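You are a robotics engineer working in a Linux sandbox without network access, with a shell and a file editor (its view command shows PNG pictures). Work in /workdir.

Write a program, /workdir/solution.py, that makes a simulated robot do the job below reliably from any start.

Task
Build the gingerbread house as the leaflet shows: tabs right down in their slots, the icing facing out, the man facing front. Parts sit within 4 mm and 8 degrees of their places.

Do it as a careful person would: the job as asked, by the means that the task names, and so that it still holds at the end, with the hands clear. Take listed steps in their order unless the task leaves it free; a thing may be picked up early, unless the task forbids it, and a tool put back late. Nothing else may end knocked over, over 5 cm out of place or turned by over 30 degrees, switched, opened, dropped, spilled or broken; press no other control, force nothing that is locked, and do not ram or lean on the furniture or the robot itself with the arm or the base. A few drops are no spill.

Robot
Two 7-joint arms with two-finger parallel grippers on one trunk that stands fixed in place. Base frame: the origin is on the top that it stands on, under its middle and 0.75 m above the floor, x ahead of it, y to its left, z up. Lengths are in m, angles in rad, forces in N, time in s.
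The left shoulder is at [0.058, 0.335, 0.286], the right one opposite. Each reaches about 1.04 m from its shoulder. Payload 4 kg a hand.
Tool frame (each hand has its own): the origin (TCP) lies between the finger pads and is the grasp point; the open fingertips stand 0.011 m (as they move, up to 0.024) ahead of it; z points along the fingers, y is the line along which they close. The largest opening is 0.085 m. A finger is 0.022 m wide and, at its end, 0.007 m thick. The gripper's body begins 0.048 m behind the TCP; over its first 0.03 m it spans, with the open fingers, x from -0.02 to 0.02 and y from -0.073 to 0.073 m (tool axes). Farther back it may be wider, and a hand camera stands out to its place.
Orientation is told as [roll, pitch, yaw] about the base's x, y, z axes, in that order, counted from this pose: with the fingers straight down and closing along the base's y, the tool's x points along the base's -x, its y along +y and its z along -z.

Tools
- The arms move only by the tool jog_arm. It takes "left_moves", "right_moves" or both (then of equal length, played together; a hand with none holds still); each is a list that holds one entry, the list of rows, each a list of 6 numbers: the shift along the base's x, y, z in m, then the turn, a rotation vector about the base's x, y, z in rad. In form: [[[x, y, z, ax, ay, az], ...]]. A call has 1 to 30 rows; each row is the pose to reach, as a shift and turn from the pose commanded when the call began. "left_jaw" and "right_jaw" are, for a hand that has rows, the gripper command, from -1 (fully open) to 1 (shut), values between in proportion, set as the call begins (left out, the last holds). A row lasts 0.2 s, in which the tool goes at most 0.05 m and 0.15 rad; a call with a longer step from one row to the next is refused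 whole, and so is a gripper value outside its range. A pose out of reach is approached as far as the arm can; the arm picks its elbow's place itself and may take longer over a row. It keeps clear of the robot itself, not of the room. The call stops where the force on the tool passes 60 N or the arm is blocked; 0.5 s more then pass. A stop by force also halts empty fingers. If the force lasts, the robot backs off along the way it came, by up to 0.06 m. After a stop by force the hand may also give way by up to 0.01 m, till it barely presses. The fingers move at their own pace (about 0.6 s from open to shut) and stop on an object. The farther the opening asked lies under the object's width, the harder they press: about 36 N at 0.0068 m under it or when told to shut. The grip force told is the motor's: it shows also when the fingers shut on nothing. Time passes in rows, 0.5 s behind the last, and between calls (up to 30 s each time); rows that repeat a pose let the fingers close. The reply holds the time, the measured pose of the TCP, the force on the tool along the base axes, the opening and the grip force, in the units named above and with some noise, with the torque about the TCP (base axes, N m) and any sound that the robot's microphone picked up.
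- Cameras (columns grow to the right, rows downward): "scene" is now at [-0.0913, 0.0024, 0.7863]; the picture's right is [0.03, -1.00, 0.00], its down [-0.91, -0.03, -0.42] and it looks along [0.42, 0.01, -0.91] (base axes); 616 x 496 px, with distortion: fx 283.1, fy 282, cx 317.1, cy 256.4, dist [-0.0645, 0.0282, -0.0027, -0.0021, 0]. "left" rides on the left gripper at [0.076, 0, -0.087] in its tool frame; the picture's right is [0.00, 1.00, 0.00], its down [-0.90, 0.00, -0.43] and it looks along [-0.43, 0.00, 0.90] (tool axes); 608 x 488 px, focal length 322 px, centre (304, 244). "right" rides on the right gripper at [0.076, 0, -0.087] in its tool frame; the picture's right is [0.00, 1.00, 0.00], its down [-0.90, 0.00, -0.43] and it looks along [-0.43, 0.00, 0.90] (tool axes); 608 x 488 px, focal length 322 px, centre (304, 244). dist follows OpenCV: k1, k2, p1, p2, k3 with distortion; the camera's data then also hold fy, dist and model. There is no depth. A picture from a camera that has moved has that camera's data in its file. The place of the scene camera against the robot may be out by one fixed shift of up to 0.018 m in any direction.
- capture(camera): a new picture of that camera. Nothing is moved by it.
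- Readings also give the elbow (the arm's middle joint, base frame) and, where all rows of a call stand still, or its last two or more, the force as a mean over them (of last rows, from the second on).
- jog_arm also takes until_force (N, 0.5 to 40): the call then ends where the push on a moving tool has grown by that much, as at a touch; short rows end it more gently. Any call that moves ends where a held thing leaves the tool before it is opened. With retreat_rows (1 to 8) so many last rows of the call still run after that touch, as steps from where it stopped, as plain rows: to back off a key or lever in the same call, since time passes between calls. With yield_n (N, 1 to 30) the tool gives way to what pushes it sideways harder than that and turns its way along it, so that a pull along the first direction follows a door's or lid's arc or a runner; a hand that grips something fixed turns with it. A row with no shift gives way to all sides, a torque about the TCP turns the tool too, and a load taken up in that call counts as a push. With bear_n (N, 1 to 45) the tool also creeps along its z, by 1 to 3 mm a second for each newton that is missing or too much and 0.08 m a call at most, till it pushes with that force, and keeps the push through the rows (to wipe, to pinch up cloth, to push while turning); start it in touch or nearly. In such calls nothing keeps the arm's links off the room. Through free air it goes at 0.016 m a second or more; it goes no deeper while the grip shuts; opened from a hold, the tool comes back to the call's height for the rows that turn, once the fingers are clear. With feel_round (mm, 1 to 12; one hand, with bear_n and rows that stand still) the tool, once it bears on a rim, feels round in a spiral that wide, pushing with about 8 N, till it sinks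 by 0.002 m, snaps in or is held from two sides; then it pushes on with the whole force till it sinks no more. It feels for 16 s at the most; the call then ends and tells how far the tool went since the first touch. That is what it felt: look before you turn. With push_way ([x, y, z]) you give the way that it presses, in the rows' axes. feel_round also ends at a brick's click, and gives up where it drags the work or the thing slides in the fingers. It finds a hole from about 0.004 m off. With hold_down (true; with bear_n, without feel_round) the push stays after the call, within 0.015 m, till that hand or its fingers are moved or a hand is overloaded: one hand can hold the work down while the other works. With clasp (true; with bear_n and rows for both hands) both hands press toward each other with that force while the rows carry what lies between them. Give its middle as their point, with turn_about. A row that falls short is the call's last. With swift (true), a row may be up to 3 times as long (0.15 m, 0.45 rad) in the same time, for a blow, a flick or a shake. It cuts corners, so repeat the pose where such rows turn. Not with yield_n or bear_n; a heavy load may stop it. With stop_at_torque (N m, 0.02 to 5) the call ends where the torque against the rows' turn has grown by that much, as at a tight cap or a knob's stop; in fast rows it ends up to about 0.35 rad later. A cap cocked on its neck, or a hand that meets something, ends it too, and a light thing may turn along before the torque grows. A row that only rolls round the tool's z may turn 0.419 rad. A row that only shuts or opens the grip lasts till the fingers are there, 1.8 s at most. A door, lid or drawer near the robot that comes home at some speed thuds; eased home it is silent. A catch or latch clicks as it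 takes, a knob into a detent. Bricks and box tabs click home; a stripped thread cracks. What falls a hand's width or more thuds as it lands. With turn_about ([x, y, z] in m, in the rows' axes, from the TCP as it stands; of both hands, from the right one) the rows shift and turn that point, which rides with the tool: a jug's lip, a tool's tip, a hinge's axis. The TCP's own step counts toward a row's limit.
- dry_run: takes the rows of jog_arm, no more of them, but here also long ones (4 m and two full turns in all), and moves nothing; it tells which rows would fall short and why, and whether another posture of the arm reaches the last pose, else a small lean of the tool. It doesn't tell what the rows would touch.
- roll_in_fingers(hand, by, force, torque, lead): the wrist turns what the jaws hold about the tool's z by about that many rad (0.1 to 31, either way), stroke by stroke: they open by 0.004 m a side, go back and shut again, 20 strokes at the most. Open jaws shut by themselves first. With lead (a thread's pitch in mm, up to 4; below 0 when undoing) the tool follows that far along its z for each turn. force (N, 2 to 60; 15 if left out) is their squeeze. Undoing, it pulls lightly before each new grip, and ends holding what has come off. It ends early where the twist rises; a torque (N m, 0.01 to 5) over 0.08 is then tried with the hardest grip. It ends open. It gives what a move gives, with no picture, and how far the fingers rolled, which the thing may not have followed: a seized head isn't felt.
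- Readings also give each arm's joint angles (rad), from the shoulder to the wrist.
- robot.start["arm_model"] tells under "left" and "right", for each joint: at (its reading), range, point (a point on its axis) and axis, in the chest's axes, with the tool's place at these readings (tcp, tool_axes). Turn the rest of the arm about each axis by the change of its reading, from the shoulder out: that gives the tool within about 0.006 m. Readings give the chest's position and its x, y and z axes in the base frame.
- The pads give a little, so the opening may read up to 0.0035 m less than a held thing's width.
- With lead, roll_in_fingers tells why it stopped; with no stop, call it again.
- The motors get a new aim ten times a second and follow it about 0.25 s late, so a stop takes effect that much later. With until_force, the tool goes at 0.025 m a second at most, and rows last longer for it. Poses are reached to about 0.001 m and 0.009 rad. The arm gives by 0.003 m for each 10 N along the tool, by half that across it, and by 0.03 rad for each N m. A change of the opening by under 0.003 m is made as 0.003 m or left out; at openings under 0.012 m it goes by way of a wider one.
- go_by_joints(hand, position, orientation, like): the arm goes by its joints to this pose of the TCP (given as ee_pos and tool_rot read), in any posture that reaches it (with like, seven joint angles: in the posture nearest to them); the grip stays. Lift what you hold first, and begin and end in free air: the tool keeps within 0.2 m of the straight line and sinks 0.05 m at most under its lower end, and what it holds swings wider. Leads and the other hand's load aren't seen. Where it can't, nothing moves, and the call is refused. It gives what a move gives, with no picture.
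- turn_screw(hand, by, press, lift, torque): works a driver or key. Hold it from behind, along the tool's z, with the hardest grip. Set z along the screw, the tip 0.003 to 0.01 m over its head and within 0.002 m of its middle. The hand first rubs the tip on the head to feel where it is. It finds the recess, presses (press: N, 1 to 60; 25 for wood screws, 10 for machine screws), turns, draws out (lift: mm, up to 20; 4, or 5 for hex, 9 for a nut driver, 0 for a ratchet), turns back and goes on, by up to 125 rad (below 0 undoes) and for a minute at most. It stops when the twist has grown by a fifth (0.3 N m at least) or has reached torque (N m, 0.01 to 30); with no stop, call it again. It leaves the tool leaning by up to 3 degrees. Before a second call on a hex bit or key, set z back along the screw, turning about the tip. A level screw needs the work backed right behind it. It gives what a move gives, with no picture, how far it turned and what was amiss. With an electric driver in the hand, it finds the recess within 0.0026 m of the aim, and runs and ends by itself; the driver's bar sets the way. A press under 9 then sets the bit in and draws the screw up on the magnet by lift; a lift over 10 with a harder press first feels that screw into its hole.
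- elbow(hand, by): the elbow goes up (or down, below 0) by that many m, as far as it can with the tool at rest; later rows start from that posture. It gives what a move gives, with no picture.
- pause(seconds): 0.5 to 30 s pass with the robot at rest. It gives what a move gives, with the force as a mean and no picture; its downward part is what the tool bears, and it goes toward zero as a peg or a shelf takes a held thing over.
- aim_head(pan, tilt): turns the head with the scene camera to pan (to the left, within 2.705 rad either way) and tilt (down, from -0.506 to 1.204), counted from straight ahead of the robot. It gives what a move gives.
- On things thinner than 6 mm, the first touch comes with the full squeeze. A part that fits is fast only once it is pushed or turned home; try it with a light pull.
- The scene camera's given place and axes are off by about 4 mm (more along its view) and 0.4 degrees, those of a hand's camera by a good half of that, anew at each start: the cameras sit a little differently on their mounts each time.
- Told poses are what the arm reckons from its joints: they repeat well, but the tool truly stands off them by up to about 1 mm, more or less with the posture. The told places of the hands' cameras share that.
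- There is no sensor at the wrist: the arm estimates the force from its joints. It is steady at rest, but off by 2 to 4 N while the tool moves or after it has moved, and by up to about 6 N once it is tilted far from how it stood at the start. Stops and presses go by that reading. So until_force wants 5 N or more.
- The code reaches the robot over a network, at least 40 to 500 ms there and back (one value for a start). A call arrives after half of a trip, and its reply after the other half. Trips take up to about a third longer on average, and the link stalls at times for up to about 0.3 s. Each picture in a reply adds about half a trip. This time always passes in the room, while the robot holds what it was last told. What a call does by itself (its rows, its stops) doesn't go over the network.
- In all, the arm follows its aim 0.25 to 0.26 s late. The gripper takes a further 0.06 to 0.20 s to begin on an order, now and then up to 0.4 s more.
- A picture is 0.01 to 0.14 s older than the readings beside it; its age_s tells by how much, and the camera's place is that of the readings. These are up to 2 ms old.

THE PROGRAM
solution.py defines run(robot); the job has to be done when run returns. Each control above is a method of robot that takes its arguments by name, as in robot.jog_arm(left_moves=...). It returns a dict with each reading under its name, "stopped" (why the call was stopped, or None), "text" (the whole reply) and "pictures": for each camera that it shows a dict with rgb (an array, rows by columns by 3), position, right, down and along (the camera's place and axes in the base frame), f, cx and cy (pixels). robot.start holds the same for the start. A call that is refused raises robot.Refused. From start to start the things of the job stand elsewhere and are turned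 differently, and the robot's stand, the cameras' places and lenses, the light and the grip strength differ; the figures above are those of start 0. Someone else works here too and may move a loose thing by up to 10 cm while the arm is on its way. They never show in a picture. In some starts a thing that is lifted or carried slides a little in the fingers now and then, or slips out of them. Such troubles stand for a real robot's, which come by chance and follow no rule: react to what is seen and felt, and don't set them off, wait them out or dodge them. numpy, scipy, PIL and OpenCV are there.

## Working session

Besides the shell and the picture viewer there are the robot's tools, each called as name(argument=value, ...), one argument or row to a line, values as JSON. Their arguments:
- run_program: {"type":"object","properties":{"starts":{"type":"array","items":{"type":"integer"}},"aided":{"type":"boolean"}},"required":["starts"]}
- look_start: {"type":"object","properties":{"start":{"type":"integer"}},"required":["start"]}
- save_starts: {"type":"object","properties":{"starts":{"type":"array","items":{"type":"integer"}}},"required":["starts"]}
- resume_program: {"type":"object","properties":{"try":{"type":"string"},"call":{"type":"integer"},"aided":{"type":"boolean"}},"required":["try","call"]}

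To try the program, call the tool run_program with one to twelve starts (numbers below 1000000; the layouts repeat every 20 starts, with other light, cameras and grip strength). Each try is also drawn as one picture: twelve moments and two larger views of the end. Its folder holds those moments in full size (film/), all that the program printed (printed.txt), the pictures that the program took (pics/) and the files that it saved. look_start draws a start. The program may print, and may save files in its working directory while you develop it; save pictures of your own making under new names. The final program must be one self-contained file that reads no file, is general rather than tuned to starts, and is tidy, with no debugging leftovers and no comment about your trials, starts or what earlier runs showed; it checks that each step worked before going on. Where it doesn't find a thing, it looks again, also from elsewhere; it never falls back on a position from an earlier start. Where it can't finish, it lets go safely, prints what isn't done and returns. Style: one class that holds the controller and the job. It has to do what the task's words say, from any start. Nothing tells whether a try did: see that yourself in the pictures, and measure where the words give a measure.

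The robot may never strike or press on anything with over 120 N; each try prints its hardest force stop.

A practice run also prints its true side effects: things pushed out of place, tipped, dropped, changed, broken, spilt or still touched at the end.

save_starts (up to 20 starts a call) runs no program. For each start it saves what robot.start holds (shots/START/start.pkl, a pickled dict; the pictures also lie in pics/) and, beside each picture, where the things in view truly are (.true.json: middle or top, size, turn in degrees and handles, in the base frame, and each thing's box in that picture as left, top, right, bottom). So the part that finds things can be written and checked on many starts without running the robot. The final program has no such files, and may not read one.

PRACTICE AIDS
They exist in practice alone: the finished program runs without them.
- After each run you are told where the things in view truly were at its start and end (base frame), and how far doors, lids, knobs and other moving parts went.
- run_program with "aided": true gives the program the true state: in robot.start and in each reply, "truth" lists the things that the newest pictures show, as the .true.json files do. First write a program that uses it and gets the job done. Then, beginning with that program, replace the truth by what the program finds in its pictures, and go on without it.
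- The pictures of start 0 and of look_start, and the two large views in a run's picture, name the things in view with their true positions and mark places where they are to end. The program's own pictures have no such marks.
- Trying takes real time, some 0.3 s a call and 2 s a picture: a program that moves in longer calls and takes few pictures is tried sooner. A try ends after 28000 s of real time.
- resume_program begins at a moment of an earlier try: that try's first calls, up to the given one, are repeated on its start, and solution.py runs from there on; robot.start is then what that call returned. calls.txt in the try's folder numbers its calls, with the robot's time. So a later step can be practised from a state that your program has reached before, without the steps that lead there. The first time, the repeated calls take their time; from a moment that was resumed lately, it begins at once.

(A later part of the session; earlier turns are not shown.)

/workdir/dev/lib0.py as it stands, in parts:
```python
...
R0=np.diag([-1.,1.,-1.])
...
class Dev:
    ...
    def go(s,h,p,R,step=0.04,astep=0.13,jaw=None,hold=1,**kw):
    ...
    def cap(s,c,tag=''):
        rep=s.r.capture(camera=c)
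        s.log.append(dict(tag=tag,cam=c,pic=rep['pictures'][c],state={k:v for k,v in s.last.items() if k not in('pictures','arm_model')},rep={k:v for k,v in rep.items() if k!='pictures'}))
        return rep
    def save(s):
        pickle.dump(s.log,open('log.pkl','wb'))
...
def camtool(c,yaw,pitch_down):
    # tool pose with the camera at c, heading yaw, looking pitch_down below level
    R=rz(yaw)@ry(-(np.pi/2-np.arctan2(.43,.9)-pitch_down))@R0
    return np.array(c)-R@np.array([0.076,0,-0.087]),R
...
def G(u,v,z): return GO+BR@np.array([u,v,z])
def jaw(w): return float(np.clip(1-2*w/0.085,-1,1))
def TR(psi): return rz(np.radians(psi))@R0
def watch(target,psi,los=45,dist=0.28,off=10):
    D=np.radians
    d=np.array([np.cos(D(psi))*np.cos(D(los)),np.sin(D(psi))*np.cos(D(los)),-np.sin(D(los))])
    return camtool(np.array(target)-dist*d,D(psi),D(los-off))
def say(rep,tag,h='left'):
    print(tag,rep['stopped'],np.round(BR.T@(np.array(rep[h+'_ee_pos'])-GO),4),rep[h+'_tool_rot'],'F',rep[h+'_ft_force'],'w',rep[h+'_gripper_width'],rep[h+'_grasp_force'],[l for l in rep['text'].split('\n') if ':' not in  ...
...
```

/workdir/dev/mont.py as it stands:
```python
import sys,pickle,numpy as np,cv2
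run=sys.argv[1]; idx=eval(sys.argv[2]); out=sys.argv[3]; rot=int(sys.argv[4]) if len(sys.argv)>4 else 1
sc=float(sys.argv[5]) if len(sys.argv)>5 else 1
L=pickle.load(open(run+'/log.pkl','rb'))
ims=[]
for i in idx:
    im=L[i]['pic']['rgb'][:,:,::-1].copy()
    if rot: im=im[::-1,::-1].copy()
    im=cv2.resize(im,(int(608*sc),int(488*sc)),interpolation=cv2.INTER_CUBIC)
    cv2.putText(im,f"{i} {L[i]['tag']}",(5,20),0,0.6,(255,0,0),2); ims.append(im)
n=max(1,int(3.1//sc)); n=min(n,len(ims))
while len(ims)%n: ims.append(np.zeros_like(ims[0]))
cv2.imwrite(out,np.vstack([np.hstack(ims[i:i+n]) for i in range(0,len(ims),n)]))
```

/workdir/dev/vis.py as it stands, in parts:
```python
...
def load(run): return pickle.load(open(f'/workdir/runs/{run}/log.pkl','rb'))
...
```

```bash
cd /workdir; grep -vE "^(left_|right_|chest|head|left joints|t:|SHORT|stopped in)" runs/004_start8/printed.txt | cut -c1-260 | head -40; python3 dev/mont.py runs/004_start8 "[3,4,5,6,7,8,10,13,14,16,17,18]" m0.png
```

```text
right t 1.5 err 0.0002 0.0020 [0.524, 0.374, 0.78, 1.501, -0.265, 1.375, -2.866] [0.1998, -0.258, 0.6758] []
right t 8.8 err 0.0009 0.0047 [0.075, 0.77, -0.682, 1.278, -0.059, 1.309, -1.395] [0.3491, -0.3149, 0.5909] []
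left t 11.7 err 0.0006 0.0066 [0.41, 0.349, -0.394, 1.323, 0.133, 1.501, 1.129] [0.1931, 0.2789, 0.6819] []
left t 13.9 err 0.0005 0.0042 [0.817, 0.314, -0.618, 1.67, 0.194, 1.215, 0.88] [0.151, 0.2419, 0.687] []
down None [-0.2399  0.0903  0.1238] [0.0, 0.0, 0.786] F [1.1, 0.2, 0.4] w 0.03 0.1 []
grip None [-0.2398  0.0903  0.1238] [0.0, 0.0, 0.786] F [1.2, 0.1, 0.4] w 0.0043 36.2 []
lift None [-0.2399  0.0896  0.1444] [0.0, 0.0, 0.786] F [0.5, 0.3, -1.6] w 0.0043 35.9 []
lift None [-0.2392  0.0898  0.2742] [0.002, 0.0, 0.786] F [-0.2, 0.6, -1.6] w 0.0043 35.9 []
left t 25.9 err 0.0005 0.0042 [0.726, 0.194, -0.304, 1.763, 0.066, 1.192, -0.262] [0.123, 0.2819, 0.699] []
left t 29.4 err 0.0004 0.0040 [0.648, 0.194, -0.003, 1.751, 0.003, 1.201, -1.436] [0.128, 0.2849, 0.6992] []
hover None [0.0002 0.0722 0.1419] [-0.003, 0.002, -2.358] F [1.1, -0.7, 0.1] w 0.0043 35.8 []
   T window gable [0.0003 0.0718 0.094 ] -135.0 0 [0.03, 0.159]
insert stopped in row 8 (left hand): the force on the tool changed by as much as was asked; the commanded pose now lies on the row's line, as far along as the tool got [-0.0002  0.0705  0.1272] [-0.003, 0.0, -2.358] F [-1.0, 0.3, 1.6] w 0.0043 36.0 ["stopped i
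   T window gable [0.0003 0.0704 0.08  ] -135.0 0 [0.015, 0.144]
   T gingerbread ground [ 0.0003 -0.0003  0.019 ] 45.0 0 [0.012, 0.026]
open None [-1.000e-04  7.050e-02  1.272e-01] [-0.002, 0.0, -2.358] F [-0.5, 0.3, 0.0] w 0.0201 0.1 []
   T window gable [-0.0004  0.0711  0.08  ] -135.0 0 [0.016, 0.144]
   T gingerbread ground [ 0.0003 -0.0003  0.019 ] 45.0 0 [0.012, 0.026]
left t 40.6 err 0.0008 0.0034 [1.121, 0.52, -0.077, 1.285, 0.04, 1.34, -1.981] [0.1559, 0.1449, 0.6511] []
down None [-0.2405 -0.035   0.1239] [-0.002, 0.002, -2.358] F [0.5, 0.0, -0.9] w 0.03 0.0 []
grip None [-0.2404 -0.035   0.1237] [-0.002, 0.002, -2.358] F [0.6, 0.0, -0.9] w 0.0043 36.3 []
lift None [-0.2399 -0.0352  0.1441] [-0.002, 0.0, -2.358] F [0.7, -0.2, -0.8] w 0.0043 35.3 []
lift None [-0.2402 -0.0348  0.2742] [-0.002, 0.0, -2.358] F [0.5, 0.2, -1.4] w 0.0043 35.7 []
left t 52.0 err 0.0007 0.0034 [0.913, 0.429, -0.03, 1.414, 0.014, 1.3, -1.728] [0.1708, 0.1952, 0.668] []
left t 53.6 err 0.0012 0.0034 [0.686, 0.417, 0.012, 1.438, -0.003, 1.29, -1.456] [0.195, 0.226, 0.6708] []
hover None [-0.     -0.0286  0.1416] [-0.002, 0.002, -2.358] F [1.6, 0.8, 0.6] w 0.0043 35.6 []
   T door gable [ 0.0003 -0.03    0.094 ] 45.0 0 [0.03, 0.159]
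insert stopped in row 8 (left hand): the force on the tool changed by as much as was asked; the commanded pose now lies on the row's line, as far along as the tool got [-1.000e-04 -2.880e-02  1.269e-01] [-0.002, 0.002, -2.358] F [-1.0, 0.3, 2.4] w 0.0043 35.9 
   T door gable [ 0.0003 -0.03    0.08  ] 45.0 0 [0.015, 0.144]
   T gingerbread ground [ 0.0003 -0.0003  0.019 ] 45.0 0 [0.012, 0.026]
open None [ 1.000e-04 -2.870e-02  1.267e-01] [-0.002, 0.002, -2.358] F [-0.3, 0.6, 0.0] w 0.0201 0.0 []
   T door gable [0.001  0.0018 0.074 ] 45.0 32 [0.016, 0.131]
   T gingerbread ground [ 0.0003 -0.0003  0.019 ] 45.0 0 [0.012, 0.026]
```

View /workdir/m0.png

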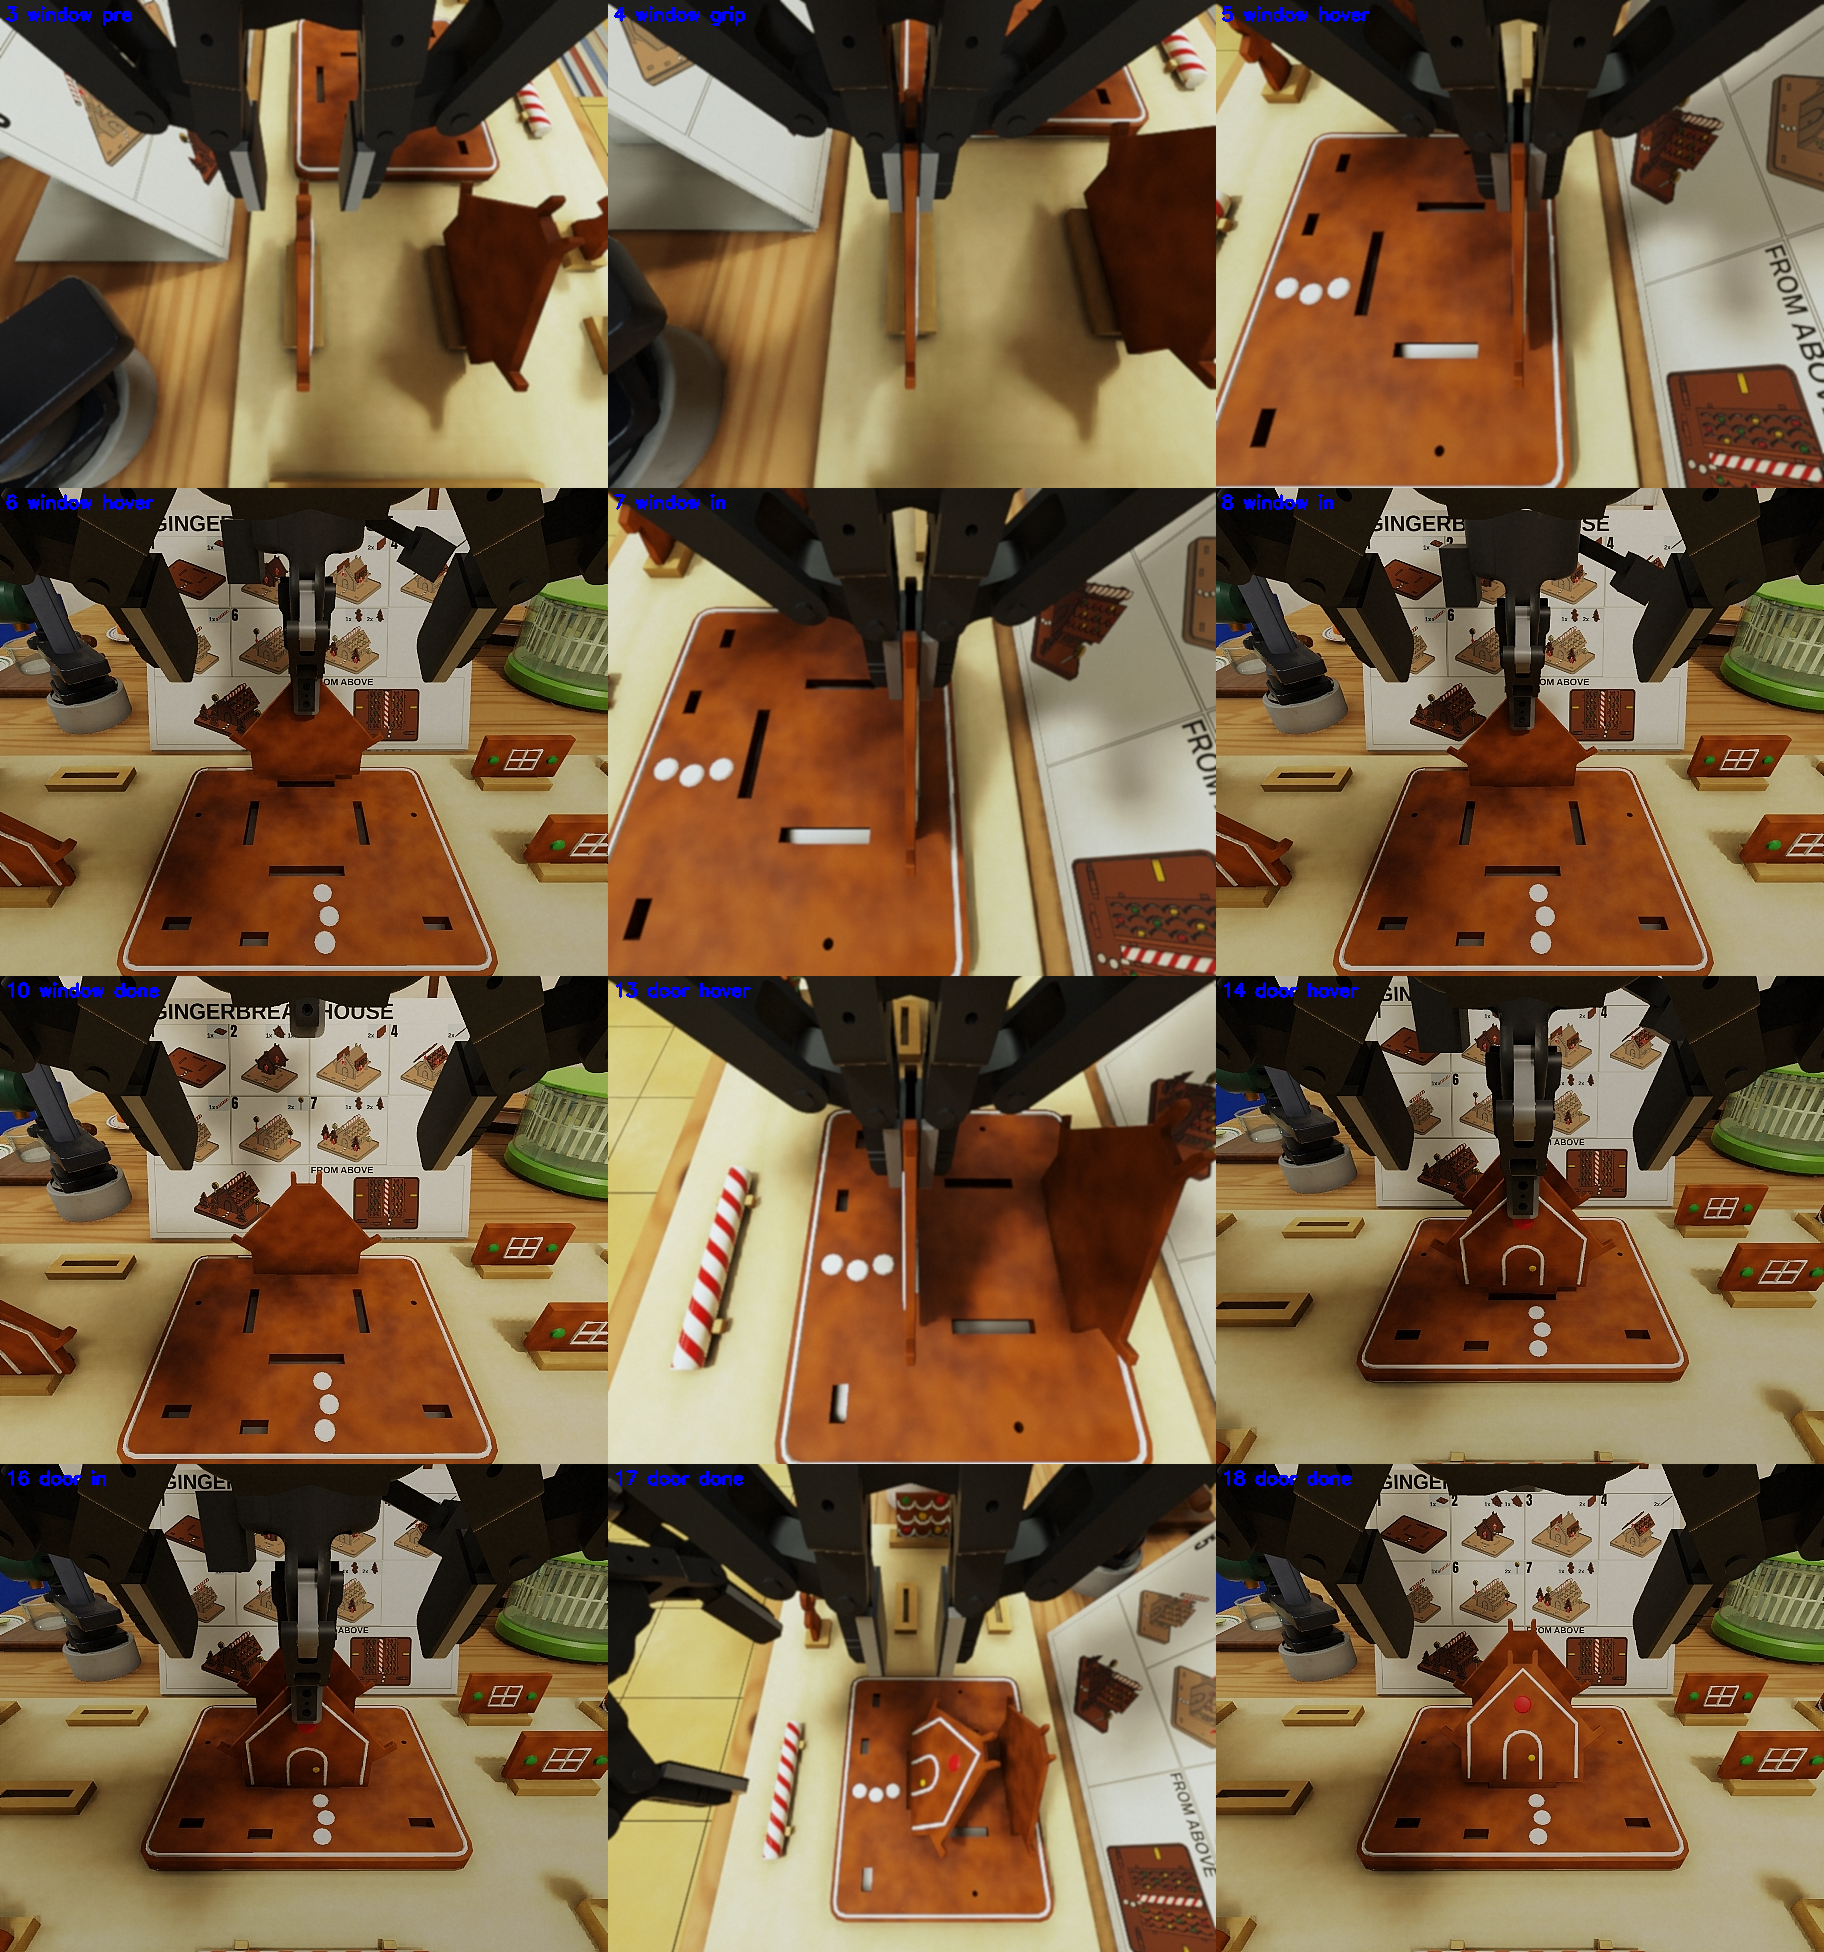

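```bash
cd /workdir; cat dev/lib0.py > solution.py; cat >> solution.py <<'E'
def run(robot):
    d=Dev(robot); D=np.radians
    d.go('left',G(0,0,0.33),TR(70))
    def grip(name,src,psi0,zg,ws):
        d.go('left',G(*src,0.2),TR(psi0),jaw=jaw(0.03))
        d.go('left',G(*src,zg),TR(psi0),step=0.025)
        for w in ws:
            say(d.go('left',G(*src,zg),TR(psi0),jaw=jaw(w),hold=5),f'{name} ask {w}')
        d.go('left',G(*src,zg),TR(psi0),jaw=jaw(0.02),hold=3)
        d.go('left',G(*src,0.2),TR(psi0))
    grip('window',(-0.24,0.09),45,0.124,[0])
    grip('door',(-0.24,-0.035),45,0.124,[0.005])
    grip('wall1',(0.23,-0.015),45,0.082,[0.003])
    grip('wall2',(0.23,0.09),45,0.082,[0.006])
    grip('fir',(0.28,-0.14),45,0.095,[0.004])
    grip('lolli',(0.195,-0.14),45,0.088,[0.012,0.009,0.006])
    grip('man',(-0.195,-0.15),45,0.095,[0.002])
    d.go('left',G(0,0,0.25),TR(135),jaw=-1)
    for (u,v,psi,pd) in [(0,-0.028,135,65),(0.0,-0.05,135,65),(0.051,0.0,135,65),(0.1035,0.03,135,65),(0.092,-0.068,135,65)]:
        d.go('left',*camtool(G(u,v,0.135),D(psi),D(pd))); d.cap('left','slot')
    d.go('left',G(0,0,0.2),TR(135))
    d.go('left',G(0,0,0.2),TR(225))
    for (u,v,psi,pd) in [(0.02,-0.028,225,65),(0.03,0.072,225,65),(0.051,0.02,225,65),(0.092,-0.068,225,65)]:
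        d.go('left',*camtool(G(u,v,0.135),D(psi),D(pd))); d.cap('left','slot')
    for psi in (225,180,135,90,45):
        for dist,los in ((0.3,65),(0.22,75)):
            d.go('left',*watch(G(0,0,0.024),psi,los,dist,10)); d.cap('left','calib')
    d.save()
E
```

```text
(no output)
```

run_program(
  starts=[8],
)

```text
start 8: the program ran to its end; ended at 114 s after 79 calls; force stops 0; side effects: gh back broken; picture: runs/005_start8/film.png
truly, at the start (base frame, m): door gable middle [0.263, -0.143, 0.076], turned 45.0 degrees; window gable middle [0.173, -0.053, 0.076], turned 45.0 degrees; gingerbread wall middle [0.581, 0.204, 0.043], turned 45.0 degrees; gingerbread wall middle [0.507, 0.278, 0.043], turned 45.0 degrees; gingerbread fir middle [0.315, -0.251, 0.054], turned 45.0 degrees; gingerbread fir middle [0.704, 0.152, 0.054], turned 45.0 degrees; gingerbread man middle [0.376, -0.192, 0.05], turned 45.0 degrees; gingerbread roof middle [0.121, -0.197, 0.05], turned 135.0 degrees; gingerbread roof middle [0.646, 0.328, 0.05], turned -45.0 degrees; candy stick middle [0.524, -0.057, 0.02], turned 45.0 degrees; lollipop middle [0.643, 0.092, 0.049], turned 45.0 degrees; lollipop middle [0.76, 0.209, 0.049], turned 45.0 degrees; gingerbread leaflet middle [0.23, 0.237, 0.133], turned 45.0 degrees; gingerbread ground middle [0.407, 0.053, 0.019], turned 45.0 degrees; gingerbread work board middle [0.435, 0.032, 0.013], turned 45.0 degrees
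truly, at the end (base frame, m): door gable middle [0.263, -0.142, 0.076], turned 45.0 degrees; window gable middle [0.173, -0.053, 0.076], turned 45.0 degrees; gingerbread wall middle [0.581, 0.204, 0.043], turned 45.0 degrees; gingerbread wall middle [0.507, 0.278, 0.043], turned 45.0 degrees; gingerbread fir middle [0.315, -0.251, 0.054], turned 45.0 degrees; gingerbread fir middle [0.704, 0.152, 0.054], turned 45.0 degrees; gingerbread man middle [0.376, -0.192, 0.05], turned 45.0 degrees; gingerbread roof middle [0.121, -0.197, 0.05], turned 135.0 degrees; gingerbread roof middle [0.646, 0.328, 0.05], turned -45.0 degrees; candy stick middle [0.524, -0.057, 0.02], turned 45.0 degrees; lollipop middle [0.76, 0.209, 0.049], turned 45.0 degrees; gingerbread ground middle [0.407, 0.053, 0.019], turned 45.0 degrees; gingerbread work board middle [0.435, 0.032, 0.013], turned 45.0 degrees; gingerbread leaflet middle [0.23, 0.237, 0.133], turned 45.0 degrees
truly, parts that move: coffee mill crank turns from 0 (shut) to 360 (open) degrees: -0 at the start, -0 to -0 on the way, -0 at the end; spinner lid turns from 0 (shut) to 100 (open) degrees: -0 at the start, -0 to -0 on the way, -0 at the end; spinner basket turns from 0 (shut) to 360 (open) degrees: -0 at the start, -0 to -0 on the way, -0 at the end
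window ask 0 None [-0.2401  0.09    0.1243] [0.004, -0.004, 0.785] F [1.1, -0.4, 0.0] w 0.0043 35.4 []
door ask 0.005 None [-0.2401 -0.0348  0.1242] [-0.002, -0.002, 0.787] F [0.7, -0.3, -0.4] w 0.0056 25.5 []
wall1 ask 0.003 None [ 0.2299 -0.0148  0.082 ] [-0.002, -0.002, 0.787] F [0.7, 0.3, -0.9] w 0.0069 28.6 []
wall2 ask 0.006 None [0.2298 0.0899 0.0823] [-0.002, -0.001, 0.787] F [0.2, -0.4, 0.3] w 0.0076 5.3 []
fir ask 0.004 None [ 0.28   -0.1405  0.0949] [-0.002, -0.003, 0.787] F [0.8, 0.6, 0.0] w 0.0069 27.8 []
lolli ask 0.012 None [ 0.1952 -0.1397  0.0877] [0.002, -0.002, 0.787] F [1.2, 1.1, -0.4] w 0.0119 0.0 []
lolli ask 0.009 None [ 0.1947 -0.1406  0.088 ] [0.0, -0.002, 0.787] F [0.8, 0.0, -1.7] w 0.0096 4.6 []
lolli ask 0.006 None [ 0.1947 -0.1406  0.0879] [0.0, -0.002, 0.787] F [0.8, 0.0, -1.6] w 0.0089 20.3 []
man ask 0.002 None [-0.1946 -0.1501  0.0952] [0.0, -0.002, 0.787] F [0.2, -0.2, 0.5] w 0.0096 27.5 []
```

```bash
cd /workdir
python3 dev/mont.py runs/005_start8 "range(9)" m0.png; cat dev/lib0.py > solution.py; cat >> solution.py <<'E'
def run(robot):
    d=Dev(robot); D=np.radians
    p,R=d.cmd['left']; d.go('left',[p[0],p[1],0.35],R)
    d.go('left',G(0,0,0.33),TR(70))
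    def grip(name,src,psi0,zg,ws):
        d.go('left',G(*src,0.2),TR(psi0),jaw=jaw(0.03))
        d.go('left',G(*src,zg),TR(psi0),step=0.025)
        out=[]
        for w in ws:
            if w<0: w=-w
            else: d.go('left',G(*src,zg),TR(psi0),jaw=jaw(0.016),hold=2)
            r=d.go('left',G(*src,zg),TR(psi0),jaw=jaw(w/1000),hold=5)
            out.append('%.1f:%.1f/%.0fN'%(w,r['left_gripper_width']*1000,r['left_grasp_force']))
        print(name,' '.join(out))
        d.go('left',G(*src,zg),TR(psi0),jaw=jaw(0.02),hold=3)
        d.go('left',G(*src,0.2),TR(psi0))
    ws=[8,7.5,7,6.5,6,5.5,5]
    grip('window',(-0.24,0.09),45,0.124,ws)
    grip('door',(-0.24,-0.035),45,0.134,ws+[4.5,4])
    grip('wall1',(0.23,-0.015),45,0.082,ws+[4.5,4,3.5,3])
    grip('wall2',(0.23,0.09),45,0.089,ws)
    grip('fir',(0.28,-0.14),45,0.095,ws)
    grip('lolli',(0.195,-0.14),45,0.088,[10,9,8,7,6,5])
    grip('man',(-0.195,-0.15),45,0.095,[10,9,8,7,6,5,4])
    grip('roof',(0.365,0.025),135,0.098,[10,9,8,7,6,5])
E
```

```text
(no output)
```

View /workdir/m0.png

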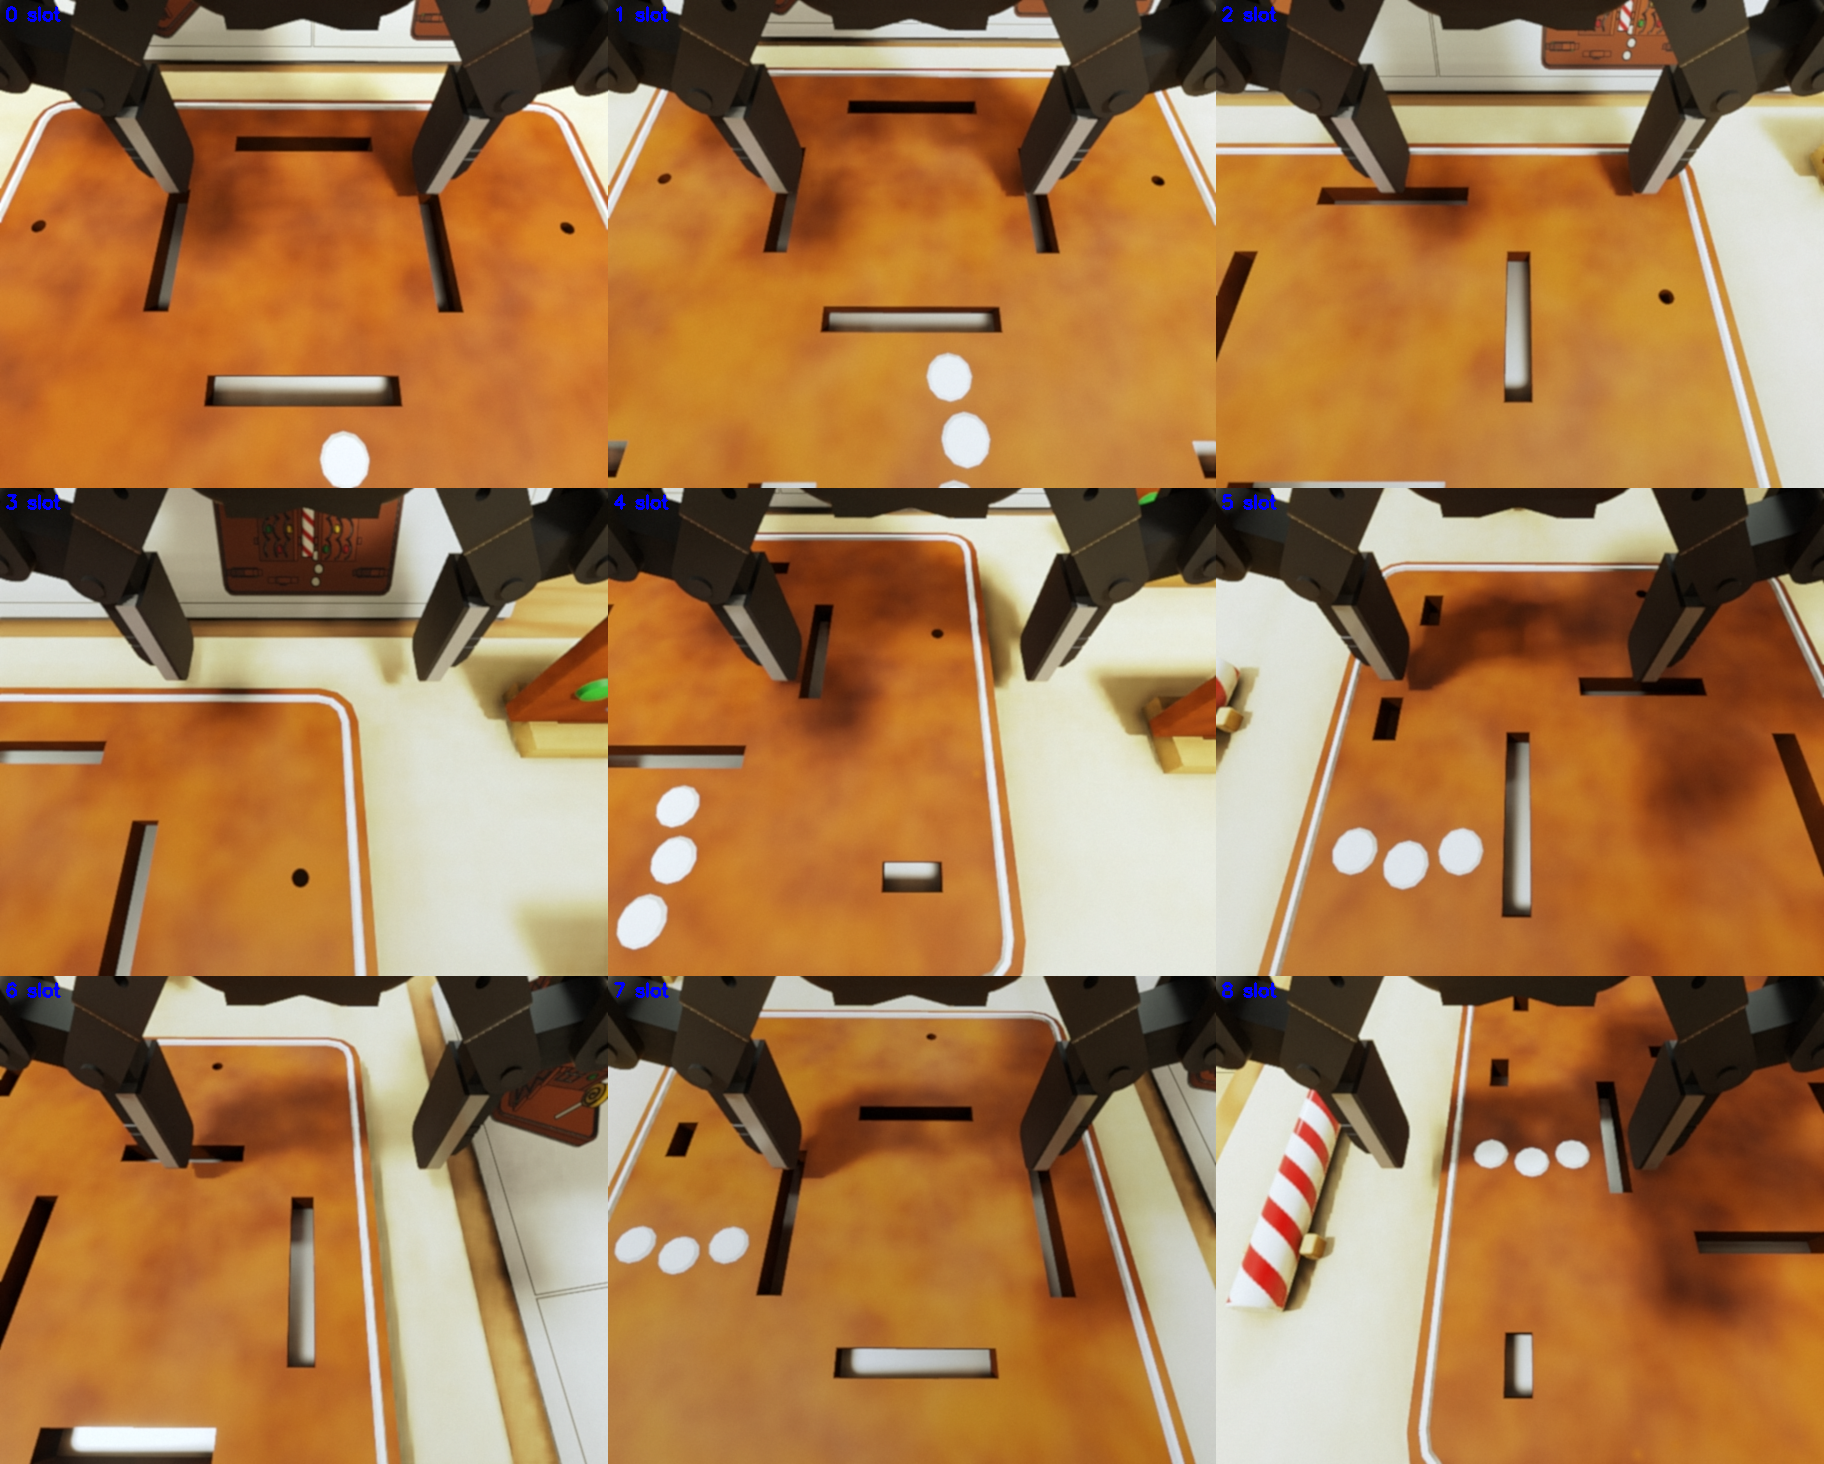

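run_program(
  starts=[8,10,12],
)

```text
start 8: the program ran to its end; ended at 275 s after 154 calls; force stops 0; side effects: gh front broken; picture: runs/006_start8/film.png
truly, at the start (base frame, m): door gable middle [0.263, -0.143, 0.076], turned 45.0 degrees; window gable middle [0.173, -0.053, 0.076], turned 45.0 degrees; gingerbread wall middle [0.581, 0.204, 0.043], turned 45.0 degrees; gingerbread wall middle [0.507, 0.278, 0.043], turned 45.0 degrees; gingerbread fir middle [0.315, -0.251, 0.054], turned 45.0 degrees; gingerbread fir middle [0.704, 0.152, 0.054], turned 45.0 degrees; gingerbread man middle [0.376, -0.192, 0.05], turned 45.0 degrees; gingerbread roof middle [0.121, -0.197, 0.05], turned 135.0 degrees; gingerbread roof middle [0.646, 0.328, 0.05], turned -45.0 degrees; candy stick middle [0.524, -0.057, 0.02], turned 45.0 degrees; lollipop middle [0.643, 0.092, 0.049], turned 45.0 degrees; lollipop middle [0.76, 0.209, 0.049], turned 45.0 degrees; gingerbread leaflet middle [0.23, 0.237, 0.133], turned 45.0 degrees; gingerbread ground middle [0.407, 0.053, 0.019], turned 45.0 degrees; gingerbread work board middle [0.435, 0.032, 0.013], turned 45.0 degrees
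truly, at the end (base frame, m): door gable middle [0.263, -0.142, 0.076], turned 45.0 degrees; window gable middle [0.173, -0.053, 0.076], turned 45.0 degrees; gingerbread wall middle [0.581, 0.204, 0.043], turned 45.0 degrees; gingerbread wall middle [0.507, 0.278, 0.043], turned 45.0 degrees; gingerbread fir middle [0.315, -0.251, 0.054], turned 45.0 degrees; gingerbread fir middle [0.704, 0.151, 0.054], turned 45.0 degrees; gingerbread man middle [0.375, -0.192, 0.05], turned 45.0 degrees; gingerbread roof middle [0.121, -0.197, 0.05], turned 135.0 degrees; gingerbread roof middle [0.646, 0.328, 0.05], turned -45.0 degrees; candy stick middle [0.524, -0.057, 0.02], turned 45.0 degrees; lollipop middle [0.641, 0.095, 0.049], turned 45.0 degrees; lollipop middle [0.76, 0.209, 0.049], turned 45.0 degrees; spinner lid middle [0.503, 0.649, 0.156], turned to -0.0 degrees (shut 0.0, open 100.0); spinner basket middle [0.499, 0.654, 0.08], turned to -0.0 degrees (shut 0.0, open 360.0); salad spinner middle [0.5, 0.667, 0.079], turned 45.0 degrees; gingerbread ground middle [0.407, 0.053, 0.019], turned 45.0 degrees
truly, parts that move: coffee mill crank turns from 0 (shut) to 360 (open) degrees: -0 at the start, -0 to -0 on the way, -0 at the end; spinner lid turns from 0 (shut) to 100 (open) degrees: -0 at the start, -0 to -0 on the way, -0 at the end; spinner basket turns from 0 (shut) to 360 (open) degrees: -0 at the start, -0 to -0 on the way, -0 at the end
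window 8.0:8.3/0N 7.5:7.9/4N 7.0:7.9/2N 6.5:7.6/6N 6.0:5.9/25N 5.5:6.3/1N 5.0:5.9/5N
door 8.0:7.9/0N 7.5:7.9/0N 7.0:7.6/4N 6.5:5.9/25N 6.0:6.3/1N 5.5:5.9/5N 5.0:5.0/35N 4.5:5.0/6N 4.0:4.3/36N
wall1 8.0:7.9/1N 7.5:7.9/0N 7.0:7.6/5N 6.5:7.3/25N 6.0:6.9/28N 5.5:6.9/31N 5.0:6.3/32N 4.5:6.9/9N 4.0:6.3/34N 3.5:6.3/34N 3.0:5.9/38N
wall2 8.0:7.9/0N 7.5:7.9/0N 7.0:7.6/4N 6.5:7.3/26N 6.0:6.9/29N 5.5:6.9/30N 5.0:6.9/32N
fir 8.0:7.9/0N 7.5:7.9/0N 7.0:7.6/5N 6.5:6.9/26N 6.0:6.3/30N 5.5:6.3/32N 5.0:6.3/34N
lolli 10.0:9.9/1N 9.0:9.6/5N 8.0:8.9/20N 7.0:9.2/9N 6.0:8.9/12N 5.0:7.9/25N
man 10.0:10.9/3N 9.0:10.6/17N 8.0:10.6/20N 7.0:10.6/18N 6.0:10.6/22N 5.0:9.9/21N 4.0:9.6/24N
roof 10.0:9.9/1N 9.0:9.9/5N 8.0:9.6/8N 7.0:9.2/23N 6.0:9.2/23N 5.0:8.9/26N

start 10: the program ran to its end; ended at 265 s after 154 calls; force stops 0; side effects: gh wall0 broken; picture: runs/006_start10/film.png
truly, at the start (base frame, m): door gable middle [0.263, -0.143, 0.076], turned 45.0 degrees; window gable middle [0.173, -0.053, 0.076], turned 45.0 degrees; gingerbread wall middle [0.581, 0.204, 0.043], turned 45.0 degrees; gingerbread wall middle [0.507, 0.278, 0.043], turned 45.0 degrees; gingerbread fir middle [0.315, -0.251, 0.054], turned 45.0 degrees; gingerbread fir middle [0.704, 0.152, 0.054], turned 45.0 degrees; gingerbread man middle [0.376, -0.192, 0.05], turned 45.0 degrees; gingerbread roof middle [0.121, -0.197, 0.05], turned 135.0 degrees; gingerbread roof middle [0.646, 0.328, 0.05], turned -45.0 degrees; candy stick middle [0.524, -0.057, 0.02], turned 45.0 degrees; lollipop middle [0.643, 0.092, 0.049], turned 45.0 degrees; lollipop middle [0.76, 0.209, 0.049], turned 45.0 degrees; gingerbread leaflet middle [0.227, 0.239, 0.133], turned 46.0 degrees; gingerbread ground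 middle [0.407, 0.053, 0.019], turned 45.0 degrees; gingerbread work board middle [0.435, 0.032, 0.013], turned 45.0 degrees
truly, at the end (base frame, m): door gable middle [0.263, -0.142, 0.076], turned 45.0 degrees; window gable middle [0.173, -0.053, 0.076], turned 45.0 degrees; gingerbread wall middle [0.581, 0.204, 0.043], turned 45.0 degrees; gingerbread wall middle [0.506, 0.279, 0.043], turned 45.0 degrees; gingerbread fir middle [0.315, -0.251, 0.054], turned 45.0 degrees; gingerbread fir middle [0.704, 0.152, 0.054], turned 45.0 degrees; gingerbread man middle [0.375, -0.191, 0.05], turned 45.0 degrees; gingerbread roof middle [0.121, -0.197, 0.05], turned 135.0 degrees; gingerbread roof middle [0.646, 0.328, 0.05], turned -46.0 degrees; candy stick middle [0.524, -0.057, 0.02], turned 45.0 degrees; lollipop middle [0.643, 0.092, 0.049], turned 45.0 degrees; lollipop middle [0.76, 0.209, 0.049], turned 45.0 degrees; spinner lid middle [0.503, 0.649, 0.156], turned to -0.0 degrees (shut 0.0, open 100.0); spinner basket middle [0.499, 0.654, 0.08], turned to -0.0 degrees (shut 0.0, open 360.0); salad spinner middle [0.5, 0.667, 0.079], turned 45.0 degrees; gingerbread ground middle [0.407, 0.053, 0.019], turned 45.0 degrees
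truly, parts that move: coffee mill crank turns from 0 (shut) to 360 (open) degrees: -0 at the start, -0 to -0 on the way, -0 at the end; spinner lid turns from 0 (shut) to 100 (open) degrees: -0 at the start, -0 to -0 on the way, -0 at the end; spinner basket turns from 0 (shut) to 360 (open) degrees: -0 at the start, -0 to -0 on the way, -0 at the end
window 8.0:8.0/0N 7.5:8.3/0N 7.0:7.7/4N 6.5:6.7/24N 6.0:6.7/27N 5.5:6.4/29N 5.0:6.4/30N
door 8.0:8.0/1N 7.5:8.0/0N 7.0:7.7/5N 6.5:6.7/24N 6.0:6.4/27N 5.5:6.4/30N 5.0:6.1/31N 4.5:6.4/7N 4.0:5.8/34N
wall1 8.0:8.0/0N 7.5:8.0/0N 7.0:7.7/4N 6.5:6.1/23N 6.0:6.4/1N 5.5:6.4/4N 5.0:6.4/6N 4.5:6.4/6N 4.0:4.8/32N 3.5:4.8/33N 3.0:4.8/33N
wall2 8.0:8.0/0N 7.5:8.0/0N 7.0:7.7/4N 6.5:6.7/23N 6.0:7.0/3N 5.5:6.1/28N 5.0:6.1/31N
fir 8.0:8.0/0N 7.5:8.0/0N 7.0:7.7/4N 6.5:6.7/24N 6.0:7.0/4N 5.5:6.4/28N 5.0:6.1/30N
lolli 10.0:9.9/0N 9.0:9.6/5N 8.0:9.3/19N 7.0:9.3/20N 6.0:9.3/24N 5.0:9.3/23N
man 10.0:10.9/2N 9.0:10.2/16N 8.0:10.2/16N 7.0:10.2/18N 6.0:9.9/20N 5.0:9.3/20N 4.0:8.3/21N
roof 10.0:9.9/0N 9.0:9.6/4N 8.0:9.6/8N 7.0:9.0/19N 6.0:8.3/22N 5.0:8.0/25N

start 12: the program ran to its end; ended at 268 s after 154 calls; force stops 0; side effects: none; picture: runs/006_start12/film.png
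truly, at the start (base frame, m): door gable middle [0.263, -0.143, 0.076], turned 45.0 degrees; window gable middle [0.173, -0.053, 0.076], turned 45.0 degrees; gingerbread wall middle [0.581, 0.204, 0.043], turned 45.0 degrees; gingerbread wall middle [0.507, 0.278, 0.043], turned 45.0 degrees; gingerbread fir middle [0.315, -0.251, 0.054], turned 45.0 degrees; gingerbread fir middle [0.704, 0.152, 0.054], turned 45.0 degrees; gingerbread man middle [0.376, -0.192, 0.05], turned 45.0 degrees; gingerbread roof middle [0.121, -0.197, 0.05], turned 135.0 degrees; gingerbread roof middle [0.646, 0.328, 0.05], turned -45.0 degrees; candy stick middle [0.524, -0.057, 0.02], turned 45.0 degrees; lollipop middle [0.643, 0.092, 0.049], turned 45.0 degrees; lollipop middle [0.76, 0.209, 0.049], turned 45.0 degrees; gingerbread leaflet middle [0.227, 0.232, 0.133], turned 45.0 degrees; gingerbread ground middle [0.407, 0.053, 0.019], turned 45.0 degrees; gingerbread work board middle [0.435, 0.032, 0.013], turned 45.0 degrees
truly, at the end (base frame, m): door gable middle [0.263, -0.143, 0.076], turned 45.0 degrees; window gable middle [0.173, -0.053, 0.076], turned 45.0 degrees; gingerbread wall middle [0.581, 0.204, 0.043], turned 45.0 degrees; gingerbread wall middle [0.507, 0.279, 0.043], turned 45.0 degrees; gingerbread fir middle [0.315, -0.251, 0.054], turned 45.0 degrees; gingerbread fir middle [0.704, 0.152, 0.054], turned 45.0 degrees; gingerbread man middle [0.375, -0.191, 0.05], turned 45.0 degrees; gingerbread roof middle [0.121, -0.197, 0.05], turned 135.0 degrees; gingerbread roof middle [0.646, 0.328, 0.05], turned -45.0 degrees; candy stick middle [0.524, -0.057, 0.02], turned 45.0 degrees; lollipop middle [0.645, 0.09, 0.049], turned 45.0 degrees; lollipop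 middle [0.76, 0.209, 0.049], turned 45.0 degrees; spinner lid middle [0.503, 0.649, 0.156], turned to -0.0 degrees (shut 0.0, open 100.0); spinner basket middle [0.499, 0.654, 0.08], turned to -0.0 degrees (shut 0.0, open 360.0); salad spinner middle [0.5, 0.667, 0.079], turned 45.0 degrees; gingerbread ground middle [0.407, 0.053, 0.019], turned 45.0 degrees
truly, parts that move: coffee mill crank turns from 0 (shut) to 360 (open) degrees: -0 at the start, -0 to -0 on the way, -0 at the end; spinner lid turns from 0 (shut) to 100 (open) degrees: -0 at the start, -0 to -0 on the way, -0 at the end; spinner basket turns from 0 (shut) to 360 (open) degrees: -0 at the start, -0 to -0 on the way, -0 at the end
window 8.0:7.9/0N 7.5:7.9/0N 7.0:7.6/6N 6.5:6.9/26N 6.0:6.9/3N 5.5:6.9/4N 5.0:5.9/32N
door 8.0:7.9/0N 7.5:7.9/0N 7.0:7.6/5N 6.5:6.9/27N 6.0:6.3/30N 5.5:6.3/32N 5.0:6.3/34N 4.5:6.3/8N 4.0:6.3/7N
wall1 8.0:8.3/0N 7.5:7.6/4N 7.0:7.9/2N 6.5:6.9/3N 6.0:6.9/4N 5.5:6.9/5N 5.0:6.9/6N 4.5:6.9/5N 4.0:5.9/33N 3.5:5.6/37N 3.0:5.9/14N
wall2 8.0:7.9/0N 7.5:7.9/0N 7.0:7.6/5N 6.5:6.9/25N 6.0:7.3/3N 5.5:6.3/30N 5.0:6.3/32N
fir 8.0:7.9/0N 7.5:7.9/0N 7.0:7.6/5N 6.5:7.3/27N 6.0:6.9/29N 5.5:6.9/30N 5.0:6.9/32N
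lolli 10.0:9.9/0N 9.0:9.6/5N 8.0:9.2/20N 7.0:9.6/8N 6.0:9.6/10N 5.0:8.9/24N
man 10.0:10.9/2N 9.0:10.9/5N 8.0:10.6/11N 7.0:10.6/14N 6.0:10.6/16N 5.0:9.6/20N 4.0:8.9/24N
roof 10.0:10.6/1N 9.0:9.9/4N 8.0:9.6/7N 7.0:9.6/10N 6.0:9.2/22N 5.0:9.2/16N
```

```bash
cd /workdir
python3 - <<'E'
import sys; sys.path.insert(0,'dev')
from vis import *
for s in range(0,20,2):
    d=pickle.load(open(f'shots/{s}/start.pkl','rb'))
    o=[]
    for h in ('left','right'):
        R=Rot.from_euler('xyz',d[h+'_tool_rot']).as_matrix()@R0; p=d['pictures'][h]
        o.append((np.round(R.T@(p['position']-np.array(d[h+'_ee_pos'])),4),np.round(R.T@p['along'],3),p['f'],p['cx'],p['rgb'].shape[:2],'dist' in p))
    print(s,*o[0],'|',*o[1], d['pictures']['scene']['rgb'].shape)
L=load('005_start8')+load('003_start8')
M=[]
for l in L:
    st=l['state'];p=l['pic'];R=Rot.from_euler('xyz',st['left_tool_rot']).as_matrix()@R0
    M.append(np.r_[R.T@(p['position']-np.array(st['left_ee_pos'])),R.T@p['along']])
print(np.mean(M,0),np.std(M,0))
E
```

```text
0 [ 0.0752 -0.0002 -0.0874] [-0.429 -0.     0.903] 321.8 304.0 (488, 608) False | [ 0.0764 -0.0002 -0.0873] [-0.429 -0.     0.903] 321.8 304.0 (488, 608) False (496, 616, 3)
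2 [ 0.0756  0.0012 -0.0872] [-0.43  -0.001  0.903] 321.8 304.0 (488, 608) False | [ 0.0755 -0.0004 -0.0872] [-0.43  -0.001  0.903] 321.8 304.0 (488, 608) False (496, 616, 3)
4 [ 0.0764 -0.0006 -0.0872] [-0.429  0.     0.903] 321.8 304.0 (488, 608) False | [ 0.0752  0.0005 -0.0873] [-0.43  -0.001  0.903] 321.8 304.0 (488, 608) False (496, 616, 3)
6 [ 0.0756 -0.0007 -0.0875] [-0.43   0.001  0.903] 321.8 304.0 (488, 608) False | [ 0.076   0.0004 -0.0873] [-0.428 -0.001  0.904] 321.8 304.0 (488, 608) False (496, 616, 3)
8 [ 0.0757 -0.001  -0.0871] [-0.431  0.001  0.902] 321.8 304.0 (488, 608) False | [ 0.0758  0.0007 -0.0873] [-0.431  0.001  0.902] 321.8 304.0 (488, 608) False (496, 616, 3)
10 [ 0.0763 -0.0002 -0.0872] [-0.431 -0.     0.902] 321.8 304.0 (488, 608) False | [ 0.0753  0.0003 -0.0875] [-0.43  -0.001  0.903] 321.8 304.0 (488, 608) False (496, 616, 3)
12 [ 0.0765  0.0003 -0.0874] [-0.43   0.002  0.903] 321.8 304.0 (488, 608) False | [ 0.0753 -0.0004 -0.0873] [-0.43   0.001  0.903] 321.8 304.0 (488, 608) False (496, 616, 3)
14 [ 0.0754  0.0005 -0.0848] [-0.429 -0.     0.903] 321.8 304.0 (488, 608) False | [ 0.0752  0.0001 -0.0874] [-0.428 -0.     0.904] 321.8 304.0 (488, 608) False (496, 616, 3)
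16 [ 0.0765  0.0003 -0.0874] [-0.432  0.     0.902] 321.8 304.0 (488, 608) False | [ 0.075   0.0001 -0.0874] [-0.431  0.001  0.902] 321.8 304.0 (488, 608) False (496, 616, 3)
18 [ 0.0764 -0.0001 -0.087 ] [-0.431  0.     0.903] 321.8 304.0 (488, 608) False | [ 0.0752  0.0006 -0.0875] [-0.43  -0.     0.903] 321.8 304.0 (488, 608) False (496, 616, 3)
[ 7.58802856e-02  5.00577500e-04 -8.74171287e-02 -4.30067777e-01
  8.18863007e-04  9.02805371e-01] [0.0004729  0.00040884 0.00024706 0.00054829 0.00081549 0.00026305]
```

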